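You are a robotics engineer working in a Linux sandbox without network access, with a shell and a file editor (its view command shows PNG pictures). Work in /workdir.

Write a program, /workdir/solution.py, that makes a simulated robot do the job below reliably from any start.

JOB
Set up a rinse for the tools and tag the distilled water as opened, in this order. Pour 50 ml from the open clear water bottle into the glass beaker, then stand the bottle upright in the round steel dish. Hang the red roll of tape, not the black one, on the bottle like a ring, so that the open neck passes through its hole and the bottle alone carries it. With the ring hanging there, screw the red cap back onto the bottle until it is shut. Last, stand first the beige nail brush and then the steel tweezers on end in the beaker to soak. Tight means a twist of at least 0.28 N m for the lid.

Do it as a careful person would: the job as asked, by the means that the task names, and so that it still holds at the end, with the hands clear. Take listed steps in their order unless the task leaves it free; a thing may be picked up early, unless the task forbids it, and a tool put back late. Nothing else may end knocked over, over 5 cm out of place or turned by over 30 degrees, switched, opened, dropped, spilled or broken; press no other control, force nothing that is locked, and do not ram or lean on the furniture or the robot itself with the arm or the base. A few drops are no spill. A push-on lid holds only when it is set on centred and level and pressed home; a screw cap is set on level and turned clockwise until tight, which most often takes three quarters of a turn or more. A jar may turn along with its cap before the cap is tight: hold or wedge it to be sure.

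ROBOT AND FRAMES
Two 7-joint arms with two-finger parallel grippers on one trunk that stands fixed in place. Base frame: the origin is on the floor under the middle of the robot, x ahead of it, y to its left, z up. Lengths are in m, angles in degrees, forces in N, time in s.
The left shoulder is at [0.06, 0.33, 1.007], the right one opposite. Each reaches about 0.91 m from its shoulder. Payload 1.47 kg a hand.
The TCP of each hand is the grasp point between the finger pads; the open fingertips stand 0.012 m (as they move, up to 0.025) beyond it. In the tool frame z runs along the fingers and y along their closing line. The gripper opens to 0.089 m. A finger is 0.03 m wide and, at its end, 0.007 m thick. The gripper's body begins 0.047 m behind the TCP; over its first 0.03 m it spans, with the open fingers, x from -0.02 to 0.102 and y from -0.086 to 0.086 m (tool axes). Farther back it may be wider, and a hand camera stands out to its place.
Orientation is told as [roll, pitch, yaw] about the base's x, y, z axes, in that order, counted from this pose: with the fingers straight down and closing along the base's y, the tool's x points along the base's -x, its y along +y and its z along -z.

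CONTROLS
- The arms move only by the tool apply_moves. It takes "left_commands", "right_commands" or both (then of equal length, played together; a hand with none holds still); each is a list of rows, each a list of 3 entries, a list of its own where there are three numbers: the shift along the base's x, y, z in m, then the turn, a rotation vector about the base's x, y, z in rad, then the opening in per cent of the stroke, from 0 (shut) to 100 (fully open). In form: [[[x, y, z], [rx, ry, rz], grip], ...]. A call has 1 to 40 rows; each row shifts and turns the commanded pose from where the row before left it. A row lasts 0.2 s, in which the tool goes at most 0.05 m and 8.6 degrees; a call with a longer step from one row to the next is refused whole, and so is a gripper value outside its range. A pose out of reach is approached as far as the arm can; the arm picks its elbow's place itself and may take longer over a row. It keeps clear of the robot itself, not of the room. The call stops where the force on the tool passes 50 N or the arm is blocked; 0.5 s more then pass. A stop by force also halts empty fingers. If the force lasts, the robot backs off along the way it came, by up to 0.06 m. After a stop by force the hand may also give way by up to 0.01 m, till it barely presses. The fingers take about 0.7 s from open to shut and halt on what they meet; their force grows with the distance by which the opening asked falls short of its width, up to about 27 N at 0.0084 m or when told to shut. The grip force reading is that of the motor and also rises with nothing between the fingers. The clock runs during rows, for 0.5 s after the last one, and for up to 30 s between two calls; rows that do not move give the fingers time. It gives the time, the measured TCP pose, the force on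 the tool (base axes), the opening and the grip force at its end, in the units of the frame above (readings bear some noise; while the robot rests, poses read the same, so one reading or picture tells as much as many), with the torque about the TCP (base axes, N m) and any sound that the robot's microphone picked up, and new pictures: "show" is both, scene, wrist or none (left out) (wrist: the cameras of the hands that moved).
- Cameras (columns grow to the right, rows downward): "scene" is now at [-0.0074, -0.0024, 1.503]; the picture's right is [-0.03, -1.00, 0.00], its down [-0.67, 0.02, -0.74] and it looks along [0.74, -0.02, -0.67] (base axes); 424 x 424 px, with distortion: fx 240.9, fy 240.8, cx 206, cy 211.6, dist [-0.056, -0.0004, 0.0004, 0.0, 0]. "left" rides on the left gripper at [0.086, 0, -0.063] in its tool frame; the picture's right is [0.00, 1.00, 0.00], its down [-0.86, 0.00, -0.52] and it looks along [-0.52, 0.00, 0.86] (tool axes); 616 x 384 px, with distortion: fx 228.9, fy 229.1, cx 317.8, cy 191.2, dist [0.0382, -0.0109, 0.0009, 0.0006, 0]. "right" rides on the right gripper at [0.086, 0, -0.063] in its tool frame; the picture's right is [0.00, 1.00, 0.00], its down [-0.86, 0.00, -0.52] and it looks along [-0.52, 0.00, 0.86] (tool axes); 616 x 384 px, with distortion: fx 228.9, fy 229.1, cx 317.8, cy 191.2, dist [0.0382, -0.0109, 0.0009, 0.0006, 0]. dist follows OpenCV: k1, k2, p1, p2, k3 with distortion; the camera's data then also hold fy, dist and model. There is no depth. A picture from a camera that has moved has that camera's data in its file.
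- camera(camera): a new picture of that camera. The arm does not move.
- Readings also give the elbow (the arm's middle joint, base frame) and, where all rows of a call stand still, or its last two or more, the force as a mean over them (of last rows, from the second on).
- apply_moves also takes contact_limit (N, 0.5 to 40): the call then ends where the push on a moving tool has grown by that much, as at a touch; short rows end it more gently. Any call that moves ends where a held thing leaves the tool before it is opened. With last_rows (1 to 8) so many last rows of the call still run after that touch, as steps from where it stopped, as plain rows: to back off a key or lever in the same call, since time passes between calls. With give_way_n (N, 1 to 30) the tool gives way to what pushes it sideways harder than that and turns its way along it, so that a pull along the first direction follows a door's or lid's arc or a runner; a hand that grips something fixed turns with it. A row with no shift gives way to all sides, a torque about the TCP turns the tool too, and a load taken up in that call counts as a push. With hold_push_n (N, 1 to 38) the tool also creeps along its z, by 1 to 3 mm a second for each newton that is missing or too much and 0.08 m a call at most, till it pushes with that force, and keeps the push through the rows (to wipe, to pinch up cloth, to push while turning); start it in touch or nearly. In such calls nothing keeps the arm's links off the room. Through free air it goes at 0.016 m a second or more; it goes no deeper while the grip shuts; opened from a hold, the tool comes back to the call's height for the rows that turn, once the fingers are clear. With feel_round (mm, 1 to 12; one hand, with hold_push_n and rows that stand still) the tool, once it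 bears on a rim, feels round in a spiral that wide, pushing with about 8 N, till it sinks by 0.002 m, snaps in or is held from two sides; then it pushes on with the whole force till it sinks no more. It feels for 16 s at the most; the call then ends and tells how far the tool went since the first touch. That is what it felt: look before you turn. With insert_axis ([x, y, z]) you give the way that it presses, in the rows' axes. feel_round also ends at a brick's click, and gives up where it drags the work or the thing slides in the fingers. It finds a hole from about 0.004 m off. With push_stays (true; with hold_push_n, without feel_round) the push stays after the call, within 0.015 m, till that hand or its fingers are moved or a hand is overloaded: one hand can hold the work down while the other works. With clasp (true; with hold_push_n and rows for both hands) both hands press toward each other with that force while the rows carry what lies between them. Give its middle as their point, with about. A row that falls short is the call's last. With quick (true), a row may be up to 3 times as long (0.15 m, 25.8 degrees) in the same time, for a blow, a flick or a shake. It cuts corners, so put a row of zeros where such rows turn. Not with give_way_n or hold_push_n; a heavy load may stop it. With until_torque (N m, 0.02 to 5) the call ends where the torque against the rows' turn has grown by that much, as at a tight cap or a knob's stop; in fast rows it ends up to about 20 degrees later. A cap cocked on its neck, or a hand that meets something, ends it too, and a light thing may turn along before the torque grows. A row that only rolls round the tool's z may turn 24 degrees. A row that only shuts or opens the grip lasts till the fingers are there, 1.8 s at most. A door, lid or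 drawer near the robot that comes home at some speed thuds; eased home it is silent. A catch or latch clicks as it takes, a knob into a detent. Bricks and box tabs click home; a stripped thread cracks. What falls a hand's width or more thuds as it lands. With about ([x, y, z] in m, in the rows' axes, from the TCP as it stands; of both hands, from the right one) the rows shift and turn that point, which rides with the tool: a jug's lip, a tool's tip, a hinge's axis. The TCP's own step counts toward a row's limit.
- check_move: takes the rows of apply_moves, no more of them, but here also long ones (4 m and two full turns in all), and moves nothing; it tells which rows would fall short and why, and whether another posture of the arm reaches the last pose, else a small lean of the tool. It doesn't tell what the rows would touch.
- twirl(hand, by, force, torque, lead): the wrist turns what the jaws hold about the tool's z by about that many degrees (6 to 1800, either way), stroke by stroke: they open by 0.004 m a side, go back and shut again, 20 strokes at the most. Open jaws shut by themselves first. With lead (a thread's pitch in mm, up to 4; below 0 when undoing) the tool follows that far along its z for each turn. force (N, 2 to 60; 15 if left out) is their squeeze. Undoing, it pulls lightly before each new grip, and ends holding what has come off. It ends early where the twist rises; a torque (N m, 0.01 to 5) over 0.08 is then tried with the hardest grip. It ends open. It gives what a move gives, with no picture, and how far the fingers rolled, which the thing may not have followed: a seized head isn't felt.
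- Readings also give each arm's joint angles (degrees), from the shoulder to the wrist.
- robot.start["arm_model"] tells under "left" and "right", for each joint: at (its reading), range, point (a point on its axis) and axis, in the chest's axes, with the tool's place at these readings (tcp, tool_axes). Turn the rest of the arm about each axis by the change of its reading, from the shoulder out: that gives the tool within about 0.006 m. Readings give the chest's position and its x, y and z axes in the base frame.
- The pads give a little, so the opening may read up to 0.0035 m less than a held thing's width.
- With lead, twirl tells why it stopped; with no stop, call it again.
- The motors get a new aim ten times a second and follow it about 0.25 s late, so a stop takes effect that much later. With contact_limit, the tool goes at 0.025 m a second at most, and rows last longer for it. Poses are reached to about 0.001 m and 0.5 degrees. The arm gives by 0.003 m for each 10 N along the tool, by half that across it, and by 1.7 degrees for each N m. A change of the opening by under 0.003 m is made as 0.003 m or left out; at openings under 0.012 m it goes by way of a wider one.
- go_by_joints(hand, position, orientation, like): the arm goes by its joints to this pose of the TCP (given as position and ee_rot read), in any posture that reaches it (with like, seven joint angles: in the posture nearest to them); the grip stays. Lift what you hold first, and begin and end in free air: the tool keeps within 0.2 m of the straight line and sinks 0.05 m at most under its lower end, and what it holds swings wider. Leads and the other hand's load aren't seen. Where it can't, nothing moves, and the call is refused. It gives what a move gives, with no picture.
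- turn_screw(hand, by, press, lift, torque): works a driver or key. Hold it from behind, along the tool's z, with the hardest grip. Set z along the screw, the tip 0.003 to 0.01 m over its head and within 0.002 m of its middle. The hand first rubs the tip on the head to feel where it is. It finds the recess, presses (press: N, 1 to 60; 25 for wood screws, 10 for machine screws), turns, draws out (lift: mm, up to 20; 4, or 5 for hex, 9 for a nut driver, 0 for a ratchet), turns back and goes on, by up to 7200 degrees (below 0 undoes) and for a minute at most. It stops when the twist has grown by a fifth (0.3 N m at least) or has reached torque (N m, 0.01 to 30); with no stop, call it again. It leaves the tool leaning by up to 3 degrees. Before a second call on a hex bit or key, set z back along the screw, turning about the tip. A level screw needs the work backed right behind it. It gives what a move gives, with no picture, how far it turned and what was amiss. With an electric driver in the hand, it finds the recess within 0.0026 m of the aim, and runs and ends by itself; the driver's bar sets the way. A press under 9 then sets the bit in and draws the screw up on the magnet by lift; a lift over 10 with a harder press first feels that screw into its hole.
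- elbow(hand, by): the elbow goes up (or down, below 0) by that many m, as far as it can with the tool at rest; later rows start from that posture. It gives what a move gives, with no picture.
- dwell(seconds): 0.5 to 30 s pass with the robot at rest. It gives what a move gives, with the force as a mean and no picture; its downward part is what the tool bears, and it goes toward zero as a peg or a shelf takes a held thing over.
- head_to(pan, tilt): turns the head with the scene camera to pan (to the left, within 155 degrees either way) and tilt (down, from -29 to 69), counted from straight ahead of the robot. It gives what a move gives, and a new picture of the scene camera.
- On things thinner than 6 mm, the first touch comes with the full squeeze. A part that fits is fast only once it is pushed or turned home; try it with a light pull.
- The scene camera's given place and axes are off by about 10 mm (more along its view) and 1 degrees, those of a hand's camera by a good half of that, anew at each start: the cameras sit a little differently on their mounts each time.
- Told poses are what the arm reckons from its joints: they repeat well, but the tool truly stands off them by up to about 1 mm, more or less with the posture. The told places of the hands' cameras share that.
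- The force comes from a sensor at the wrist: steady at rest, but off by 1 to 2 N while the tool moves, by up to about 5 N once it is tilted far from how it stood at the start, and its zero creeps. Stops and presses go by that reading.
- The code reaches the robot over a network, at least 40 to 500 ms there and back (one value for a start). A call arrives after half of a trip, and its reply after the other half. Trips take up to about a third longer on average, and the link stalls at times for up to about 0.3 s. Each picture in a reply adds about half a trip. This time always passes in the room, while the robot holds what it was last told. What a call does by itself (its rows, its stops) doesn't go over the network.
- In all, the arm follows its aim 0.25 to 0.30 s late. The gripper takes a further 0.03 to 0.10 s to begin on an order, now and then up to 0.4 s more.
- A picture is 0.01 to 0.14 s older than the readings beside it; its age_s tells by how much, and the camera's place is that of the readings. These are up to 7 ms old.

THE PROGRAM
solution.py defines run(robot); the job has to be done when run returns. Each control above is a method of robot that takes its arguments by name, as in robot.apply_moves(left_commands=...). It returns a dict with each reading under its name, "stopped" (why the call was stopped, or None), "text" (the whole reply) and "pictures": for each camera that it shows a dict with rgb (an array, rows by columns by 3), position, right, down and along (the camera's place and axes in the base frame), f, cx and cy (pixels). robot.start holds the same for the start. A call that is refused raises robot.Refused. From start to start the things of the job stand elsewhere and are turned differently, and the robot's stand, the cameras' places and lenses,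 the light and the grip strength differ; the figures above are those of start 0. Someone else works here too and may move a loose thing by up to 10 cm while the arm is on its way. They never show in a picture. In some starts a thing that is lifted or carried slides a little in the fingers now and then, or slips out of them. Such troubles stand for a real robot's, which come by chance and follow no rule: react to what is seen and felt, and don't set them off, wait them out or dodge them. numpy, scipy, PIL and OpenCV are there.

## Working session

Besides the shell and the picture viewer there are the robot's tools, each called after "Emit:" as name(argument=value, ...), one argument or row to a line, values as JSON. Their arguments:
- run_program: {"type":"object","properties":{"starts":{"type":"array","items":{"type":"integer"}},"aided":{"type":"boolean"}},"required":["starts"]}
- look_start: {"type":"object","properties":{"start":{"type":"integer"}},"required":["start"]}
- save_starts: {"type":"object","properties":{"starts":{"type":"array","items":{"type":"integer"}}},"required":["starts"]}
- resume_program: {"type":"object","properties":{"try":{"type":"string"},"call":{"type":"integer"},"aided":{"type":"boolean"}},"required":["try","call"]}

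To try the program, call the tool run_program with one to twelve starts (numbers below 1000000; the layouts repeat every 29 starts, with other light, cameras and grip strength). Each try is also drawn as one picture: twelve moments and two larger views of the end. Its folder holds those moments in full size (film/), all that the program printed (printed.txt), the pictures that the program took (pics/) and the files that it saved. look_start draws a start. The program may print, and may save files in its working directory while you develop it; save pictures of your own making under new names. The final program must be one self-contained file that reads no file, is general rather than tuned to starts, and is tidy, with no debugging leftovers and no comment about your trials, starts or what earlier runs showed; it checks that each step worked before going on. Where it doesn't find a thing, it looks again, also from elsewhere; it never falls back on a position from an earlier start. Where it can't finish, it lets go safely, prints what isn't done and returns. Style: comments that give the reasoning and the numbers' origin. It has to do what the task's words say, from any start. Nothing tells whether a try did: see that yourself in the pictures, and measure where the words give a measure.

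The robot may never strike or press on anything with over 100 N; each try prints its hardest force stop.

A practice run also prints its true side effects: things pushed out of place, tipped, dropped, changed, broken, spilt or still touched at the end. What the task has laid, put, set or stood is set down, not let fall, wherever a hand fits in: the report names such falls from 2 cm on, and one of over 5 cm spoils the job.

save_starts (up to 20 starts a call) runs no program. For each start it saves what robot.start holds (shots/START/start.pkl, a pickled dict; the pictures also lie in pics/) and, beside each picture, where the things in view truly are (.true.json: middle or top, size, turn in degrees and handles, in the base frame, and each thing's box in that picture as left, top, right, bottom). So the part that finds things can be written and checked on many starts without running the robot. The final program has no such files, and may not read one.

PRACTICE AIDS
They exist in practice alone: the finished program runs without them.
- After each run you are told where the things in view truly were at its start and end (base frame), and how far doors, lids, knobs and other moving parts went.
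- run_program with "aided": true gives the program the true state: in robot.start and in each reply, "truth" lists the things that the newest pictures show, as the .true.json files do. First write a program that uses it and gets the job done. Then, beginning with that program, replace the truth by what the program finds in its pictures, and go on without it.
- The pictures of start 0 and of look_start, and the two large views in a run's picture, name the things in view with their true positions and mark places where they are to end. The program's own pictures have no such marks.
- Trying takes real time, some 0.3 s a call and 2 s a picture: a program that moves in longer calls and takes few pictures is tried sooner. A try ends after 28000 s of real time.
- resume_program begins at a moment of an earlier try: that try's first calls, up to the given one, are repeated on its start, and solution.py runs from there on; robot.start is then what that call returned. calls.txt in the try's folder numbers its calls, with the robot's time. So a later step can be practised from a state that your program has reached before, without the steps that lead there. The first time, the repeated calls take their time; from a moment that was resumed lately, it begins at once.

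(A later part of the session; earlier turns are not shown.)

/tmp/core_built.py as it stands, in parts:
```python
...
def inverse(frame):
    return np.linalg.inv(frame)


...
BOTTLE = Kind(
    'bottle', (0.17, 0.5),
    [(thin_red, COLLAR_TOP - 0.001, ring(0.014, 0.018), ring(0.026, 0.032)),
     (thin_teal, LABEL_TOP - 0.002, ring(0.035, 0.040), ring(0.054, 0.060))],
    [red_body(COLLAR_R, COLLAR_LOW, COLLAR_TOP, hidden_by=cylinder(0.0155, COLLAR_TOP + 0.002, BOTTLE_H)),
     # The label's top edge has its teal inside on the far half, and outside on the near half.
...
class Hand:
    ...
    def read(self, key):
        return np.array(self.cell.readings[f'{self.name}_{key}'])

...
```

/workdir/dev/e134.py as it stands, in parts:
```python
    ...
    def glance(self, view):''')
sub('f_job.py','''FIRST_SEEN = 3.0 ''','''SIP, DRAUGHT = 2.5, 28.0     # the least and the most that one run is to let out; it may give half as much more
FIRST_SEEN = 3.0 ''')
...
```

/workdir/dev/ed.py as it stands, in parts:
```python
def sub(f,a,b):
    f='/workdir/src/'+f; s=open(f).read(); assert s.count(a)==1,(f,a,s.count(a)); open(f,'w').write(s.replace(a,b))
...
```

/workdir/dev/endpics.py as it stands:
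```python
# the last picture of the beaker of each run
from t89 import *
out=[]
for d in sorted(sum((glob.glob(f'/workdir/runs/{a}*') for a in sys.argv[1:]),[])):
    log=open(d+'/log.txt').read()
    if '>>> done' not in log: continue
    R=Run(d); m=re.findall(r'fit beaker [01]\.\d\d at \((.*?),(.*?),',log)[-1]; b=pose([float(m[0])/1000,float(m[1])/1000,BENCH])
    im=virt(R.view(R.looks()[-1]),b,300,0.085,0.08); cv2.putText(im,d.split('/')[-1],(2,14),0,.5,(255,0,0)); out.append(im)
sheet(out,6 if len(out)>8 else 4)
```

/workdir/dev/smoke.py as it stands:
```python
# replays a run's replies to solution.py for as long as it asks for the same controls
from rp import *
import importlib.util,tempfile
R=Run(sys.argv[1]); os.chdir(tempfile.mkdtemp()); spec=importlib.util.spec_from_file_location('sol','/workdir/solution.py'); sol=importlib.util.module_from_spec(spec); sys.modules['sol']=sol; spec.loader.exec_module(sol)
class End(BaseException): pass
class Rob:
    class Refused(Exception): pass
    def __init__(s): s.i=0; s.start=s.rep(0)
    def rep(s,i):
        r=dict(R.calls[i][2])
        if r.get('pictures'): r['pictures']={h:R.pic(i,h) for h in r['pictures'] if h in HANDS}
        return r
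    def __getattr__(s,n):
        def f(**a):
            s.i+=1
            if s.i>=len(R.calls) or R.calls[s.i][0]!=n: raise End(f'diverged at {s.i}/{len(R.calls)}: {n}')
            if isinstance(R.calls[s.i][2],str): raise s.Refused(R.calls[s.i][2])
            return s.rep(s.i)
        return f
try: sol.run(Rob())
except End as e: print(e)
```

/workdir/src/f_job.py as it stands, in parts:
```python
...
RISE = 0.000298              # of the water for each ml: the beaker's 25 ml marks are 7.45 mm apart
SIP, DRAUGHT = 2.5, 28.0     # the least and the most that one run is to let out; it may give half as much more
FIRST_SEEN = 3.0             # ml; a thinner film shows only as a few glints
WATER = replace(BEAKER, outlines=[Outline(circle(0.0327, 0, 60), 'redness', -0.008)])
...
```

```bash
cd /workdir/dev; export OMP_NUM_THREADS=1 OPENBLAS_NUM_THREADS=1; python3 endpics.py 030; grep -n ">>>\|STOP\|heard" ../runs/030_start325/log.txt | cut -c1-220
```

```text
343:>>> poured 49 ml
364:91 154.9 persist/stand_bottle/set_in_dish/touch r (669.3,225.7,908.0) x^0.1 w68.7 F[-1.5,0.2,-1.3] q[55,57,-25,77,156,51,-143] STOP stopped in row 12 (right hand): the force on the tool changed by as much as was aske
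411:117 197.7 persist/hang_tape/lower_on_neck/touch l (664.9,218.2,998.6) x^90.0 w61.6 F[-0.7,-0.3,0.4] q[39,36,-44,72,24,82,-63] STOP stopped in row 25 (left hand): the force on the tool changed by as much as was asked;
439:131 220.4 persist/screw_cap/bring_to_neck/go/move l (674.6,26.6,846.6) x^89.9 w0.0 F[-0.9,-0.1,0.0] q[50,62,-50,57,44,78,54] STOP stopped in row 28 (left hand): the held thing left the tool; the commanded pose is now
440:>>> screw the cap on: the cap slipped out of the fingers
487:146 243.2 persist/screw_cap/set_upright/tip/put_down/go/move l (601.4,79.4,833.7) x^74.6 w0.0 F[-0.1,1.2,0.6] q[19,24,4,116,48,23,-140] STOP stopped in row 13 (left hand): the held thing left the tool; the commanded 
488:>>> screw the cap on: the cap slipped out of the fingers
526:163 266.7 persist/screw_cap/take/reach_for/put_down/lower/touch l (640.5,-6.9,779.4) x^69.6 w34.0 F[-0.2,0.3,1.2] q[38,42,-10,97,24,23,-28] STOP stopped in row 13 (left hand): the force on the tool changed by as much
581:188 301.4 persist/screw_cap/lower_on_neck/touch l (665.0,218.1,1024.7) x^90.0 w34.4 F[-0.6,0.0,0.7] q[35,34,-38,67,20,85,60] STOP stopped in row 13 (left hand): the force on the tool changed by as much as was asked; 
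582:189 328.1 persist/screw_cap/tighten l (664.7,217.7,1022.8) x^90.2 w51.7 F[-1.0,-0.1,0.2] q[25,31,-22,67,11,84,33] rolled 256.0 strokes 4 STOP the twist at the wrist rose to the torque asked for
629:210 367.6 persist/soak_brush/soak/touch r (716.9,-222.8,859.3) x^139.9 w36.0 F[-1.0,-0.2,-1.0] q[36,46,-49,98,96,68,64] STOP stopped in row 28 (right hand): the force on the tool changed by as much as was asked; the 
682:232 403.7 persist/soak_tweezers/soak/touch r (701.3,-250.5,873.9) x^0.7 w3.6 F[-1.4,0.0,-1.1] q[27,61,-51,104,135,111,-134] STOP stopped in row 29 (right hand): the force on the tool changed by as much as was asked; 
707:>>> done
```

View /workdir/v/a.png

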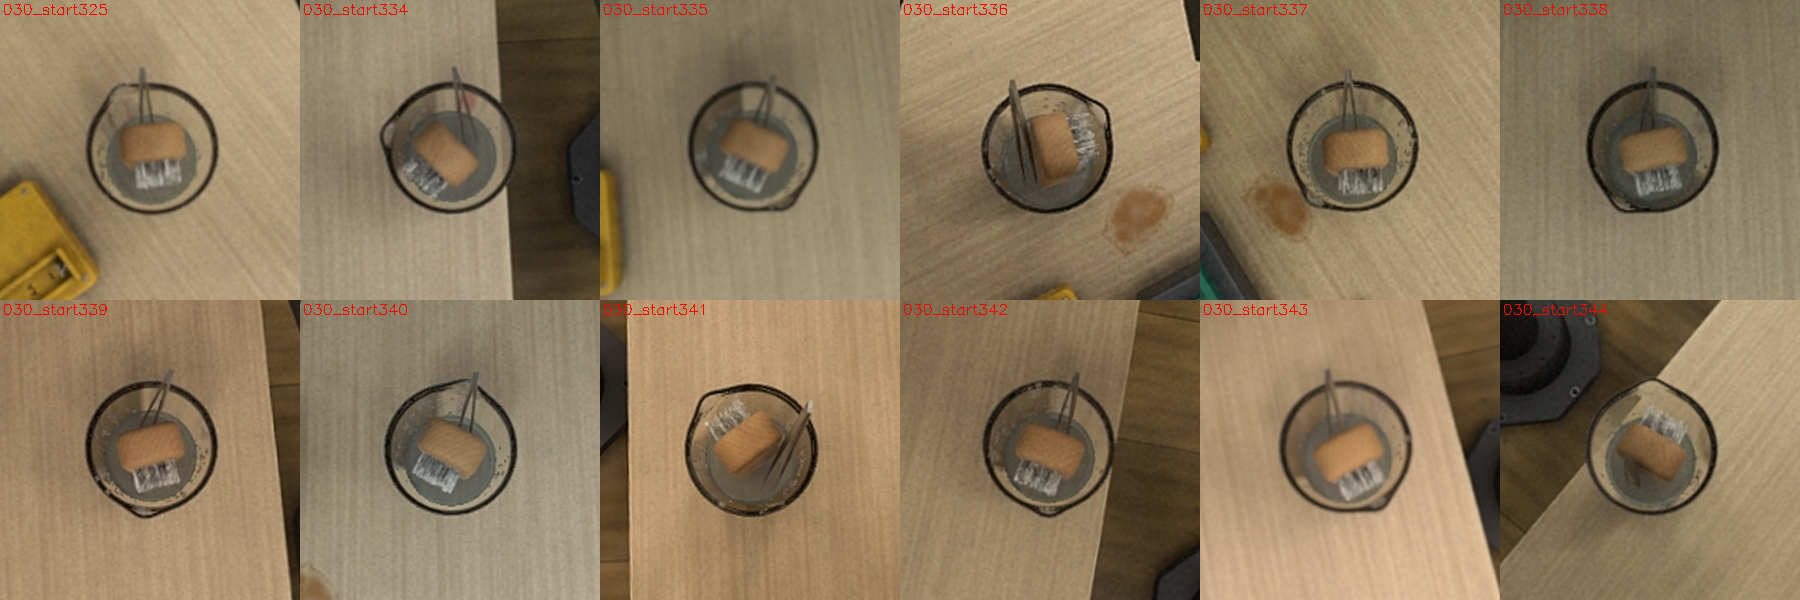

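```bash
cd /workdir/dev; export OMP_NUM_THREADS=1 OPENBLAS_NUM_THREADS=1; sed -n 85,125p fake.py
```

```text
            if s.w['left']==0 and d[2]<.04 and .052<np.hypot(*d[:2])<.07: s.P[DISH]=shifted(s.P[DISH],unit(d*[1,1,0])*(np.hypot(*d[:2])-.052)); s.notes+=['laid dish']*('laid dish' not in s.notes)
            if contact_limit and s.held[h]:
                k=s.held[h][0]; z=s.P[k][2,3]
                if z<({BOTTLE:.764,TAPE:.966,CAP:.991,NAIL_BRUSH:.81,STEEL_TWEEZERS:.814}[k] if apart(s.P[k],s.P[BEAKER if k.long else DISH])<.05 else BENCH)+.001: s.tick(.7); return s.reply(stopped='touch')
        s.tick(.7); return s.reply()
    def go_by_joints(s,hand,position,orientation,like): s.q[hand]=np.radians(like); s.tick(3); s.swings+=1; return s.reply()
    def camera(s,camera): s.tick(.3); return dict(t=s.t,pictures={h:None for h in HANDS})
    def dwell(s,seconds): s.tick(seconds+.3); return s.reply()
    def twirl(s,hand,**kw): s.tick(30); s.w[hand]=.0515; s.held[hand]=None; s.fixed.add(CAP); return s.reply(stopped='torque',**{'fingers rolled':300})
def simulate(i,moves=0,seed=0,verbose=False):
    F=Fake(i,moves,seed)
    def base(g): return [k for k in KINDS if k.name==g.name][0]
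    def canon(k,p): return p if k.long or lean(p)>20 else pose(p[:3,3])
    def fit(kind,views,guess,spread,about=None,slack=0):
        kind=base(kind); p=F.P[kind]
        if np.linalg.norm(p[:3,3]-guess[:3,3])>0.014: return guess,0.
        return pose(p[:3,3],guess[:3,:3]),1.
    C.View=FakeView; C.calibrate=lambda v:1000; C.learn_wood=lambda v:None; C.bench_area=lambda v:np.array([[F.edge,-.55],[F.edge+.36,.7]])
    C.fit=fit; C.refine=lambda k,v,g:fit(k,v,g,0); C.finds=lambda g,v,a,floor=BENCH:[(1,canon(k,F.P[k])) for k in [base(g)] if g is k and abs(F.P[k][2,3]-floor)<.02]; C.bench_map=lambda v,f,h,a:(np.ones(np.ceil((a[1]-a[0])/CELL).astype(int)[::-1],np.float32),None)
    C.gauge=lambda view,beaker: None if F.poured<3 else F.poured+F.rng.normal()*.7
    looks=[0]
    def fsag(view,place):
        looks[0]+=1
        if str(looks[0]) in os.environ.get('G','').split(','):
            k,g=F.held['right']; F.held['right']=(k,g@pose(-0.038*UP)); F.tick(0)
        return -(inverse(place)@F.P[BOTTLE])[2,3]
    C.sag=fsag
    out=[]; C.print=lambda *a:out.append(' '.join(map(str,a))+('' if isinstance(sys.exc_info()[1],(Trouble,type(None))) else 'UNEXPECTED '+traceback.format_exc()))
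    go=C.Cell.go
    def go2(self,hand,options,purpose):
        t0=time.time(); n=F.swings; t=F.t
        try: r=go(self,hand,options,purpose)
        finally:
            if verbose: print(f'  {hand.name} {purpose} cpu {time.time()-t0:.1f} t {F.t-t:.1f} swings {F.swings-n}',np.degrees(hand.posture).round(),hand.tool[:3,3])
        return r
    lift=C.Cell.lift; once=set()
    def lift2(self,hand,kind):
        lift(self,hand,kind)
        if kind not in once and kind.name[:3] in os.environ.get('P',''): once.add(kind); self.put_down(hand); raise Trouble('x')
    def lift3(self,hand,kind):
        lift2(self,hand,kind)
```

```bash
cd /workdir/dev; export OMP_NUM_THREADS=1 OPENBLAS_NUM_THREADS=1; python3 - <<'E'
s=open('fake.py').read()
s=s.replace("        return -(inverse(place)@F.P[BOTTLE])[2,3]\n    C.sag=fsag","        return F.P[BOTTLE]\n    C.follow_collar=fsag; C.follow_label=lambda v,p:p; C.sight=lambda *a:[[1,1,1]]")
open('fake.py','w').write(s)
from ed import *
sub('f_job.py','''SIP, DRAUGHT = 2.5, 28.0     # the least and the most that one run is to let out; it may give half as much more
''','''SIP, DRAUGHT = 2.5, 28.0     # the least and the most to aim for in one run; it may give half as much again
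''')
E
time sh sm.sh; G=1,7 sh sm.sh; cd ..; ./build.sh dev; cd dev; python3 smoke.py 030_start342
```

```text
laid:  1 'laid bottle' 1 'laid tweezers'   noway-but-done: 0
laid:  59 'laid bottle' 1 'laid tweezers'   noway-but-done: 0
2515 solution.py
pour 50 ml into the beaker: the right hand did not get there: out of reach
pour 50 ml into the beaker: the right hand did not get there: out of reach
diverged at 54/197: dwell
real	2m38.661s
user	4m29.276s
sys	0m1.873s
```

```bash
cd /workdir/dev; export OMP_NUM_THREADS=1 OPENBLAS_NUM_THREADS=1; sed -i 's/os.chdir(tempfile.mkdtemp());/os.makedirs("\/tmp\/smoke",exist_ok=True); os.chdir("\/tmp\/smoke");/' smoke.py; python3 smoke.py 030_start342; grep -v "fit \|cand\|weight" /tmp/smoke/log.txt | sed 's/persist\///; s/ F\[.*//' | cut -c1-110 | sed -n 14,50p;  grep -v "fit \|cand\|weight" ../runs/030_start342/log.txt | sed 's/persist\///; s/ F\[.*//' | cut -c1-110 | sed -n 30,50p
```

```text
pour 50 ml into the beaker: the right hand did not get there: out of reach
pour 50 ml into the beaker: the right hand did not get there: out of reach
diverged at 54/197: dwell
14 31.5 pour/take_bottle/reach_for/close_in/touch r (694.8,39.5,889.7) x^0.0 w88.8
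19 37.5 pour/take_bottle/lift/seize/move r (694.7,39.5,890.1) x^0.0 w69.3
20 39.2 pour/take_bottle/lift/back_out/move r (694.4,39.5,1010.4) x^0.0 w69.3
21 0.0 pour/take_bottle/lift/look right
      held (2.4,0.0,-0.9) 0.7
26 0.0 pour/go/can_reach 
27 47.9 pour/go/move r (529.6,-365.2,1010.4) x^0.3 w69.3
28 51.4 pour/move r (446.5,-335.2,949.3) x^69.9 w69.3
29 0.0 pour/look right
      held (1.9,0.0,-1.0) 0.7
30 53.4 pour/fill/move r (419.5,-409.6,949.5) x^70.1 w69.3
31 0.0 pour/fill/look right
      held (1.9,0.0,-1.0) 0.7
   ~~ gauge None
32 58.3 pour/fill/move r (445.4,-248.3,881.1) x^88.9 w69.3
   ~~ weighed 0.0: 0.0 -> 0.0
37 0.0 pour/fill/look right
      held (0.9,0.0,-0.9) 0.7
38 63.5 pour/fill/move r (446.2,-249.6,880.2) x^89.1 w69.3
39 64.7 pour/fill/let_run/let_run/move r (447.3,-248.6,885.5) x^92.2 w69.3
40 66.3 pour/fill/let_run/let_run/move r (446.4,-249.4,880.1) x^89.2 w69.3
   ~~ run 0.0 + 2.5 -> 2.3 onset 91.97 err None
41 68.5 pour/fill/move r (447.3,-248.9,882.6) x^69.8 w69.3
42 70.8 pour/fill/move r (420.3,-409.7,949.6) x^70.2 w69.3
43 0.0 pour/fill/look right
      held (1.9,0.0,-0.9) 0.7
   ~~ gauge 4.7
44 75.7 pour/fill/move r (445.4,-249.3,880.8) x^89.0 w69.3
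   ~~ weighed 3.1: 4.5 -> 4.5
49 0.0 pour/fill/look right
      held (1.4,0.0,-0.8) 0.7
50 81.0 pour/fill/move r (445.6,-248.0,880.5) x^89.0 w69.3
51 82.2 pour/fill/let_run/let_run/move r (447.3,-249.7,886.6) x^93.1 w69.3
52 90.8 pour/fill/let_run/let_run/move r (447.2,-249.6,886.5) x^93.1 w69.3
>>> pour 50 ml into the beaker: the right hand did not get there: out of reach
53 92.8 recover/back_out/move r (445.9,-249.2,880.5) x^88.9 w69.3
>>> pour 50 ml into the beaker: the right hand did not get there: out of reach
37 0.0 pour/fill/look right
      sag 0.0
38 63.5 pour/fill/move r (446.2,-249.6,880.2) x^89.1 w69.3
39 64.7 pour/fill/let_run/let_run/move r (447.3,-248.6,885.5) x^92.2 w69.3
40 66.3 pour/fill/let_run/let_run/move r (446.4,-249.4,880.1) x^89.2 w69.3
   ~~ run 0.0 + 2.5 -> 2.3 onset 91.97 err None
41 68.5 pour/fill/move r (447.3,-248.9,882.6) x^69.8 w69.3
42 70.8 pour/fill/move r (420.3,-409.7,949.6) x^70.2 w69.3
43 0.0 pour/fill/look right
      sag -1.5
   ~~ gauge 4.8
44 75.7 pour/fill/move r (445.4,-249.3,880.8) x^89.0 w69.3
   ~~ weighed 3.1: 4.5 -> 4.5
49 0.0 pour/fill/look right
      sag 0.0
50 81.0 pour/fill/move r (445.6,-248.0,880.5) x^89.0 w69.3
51 82.2 pour/fill/let_run/let_run/move r (447.3,-249.7,886.6) x^93.1 w69.3
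52 90.8 pour/fill/let_run/let_run/move r (447.2,-249.6,886.5) x^93.1 w69.3
53 92.8 pour/fill/let_run/let_run/move r (445.9,-249.2,880.5) x^88.9 w69.3
   ~~ run 4.5 + 36.4 -> 39.1 onset 91.61 err 0.25524718363442034
54 95.0 pour/fill/move r (447.4,-248.9,882.6) x^70.2 w69.3
```

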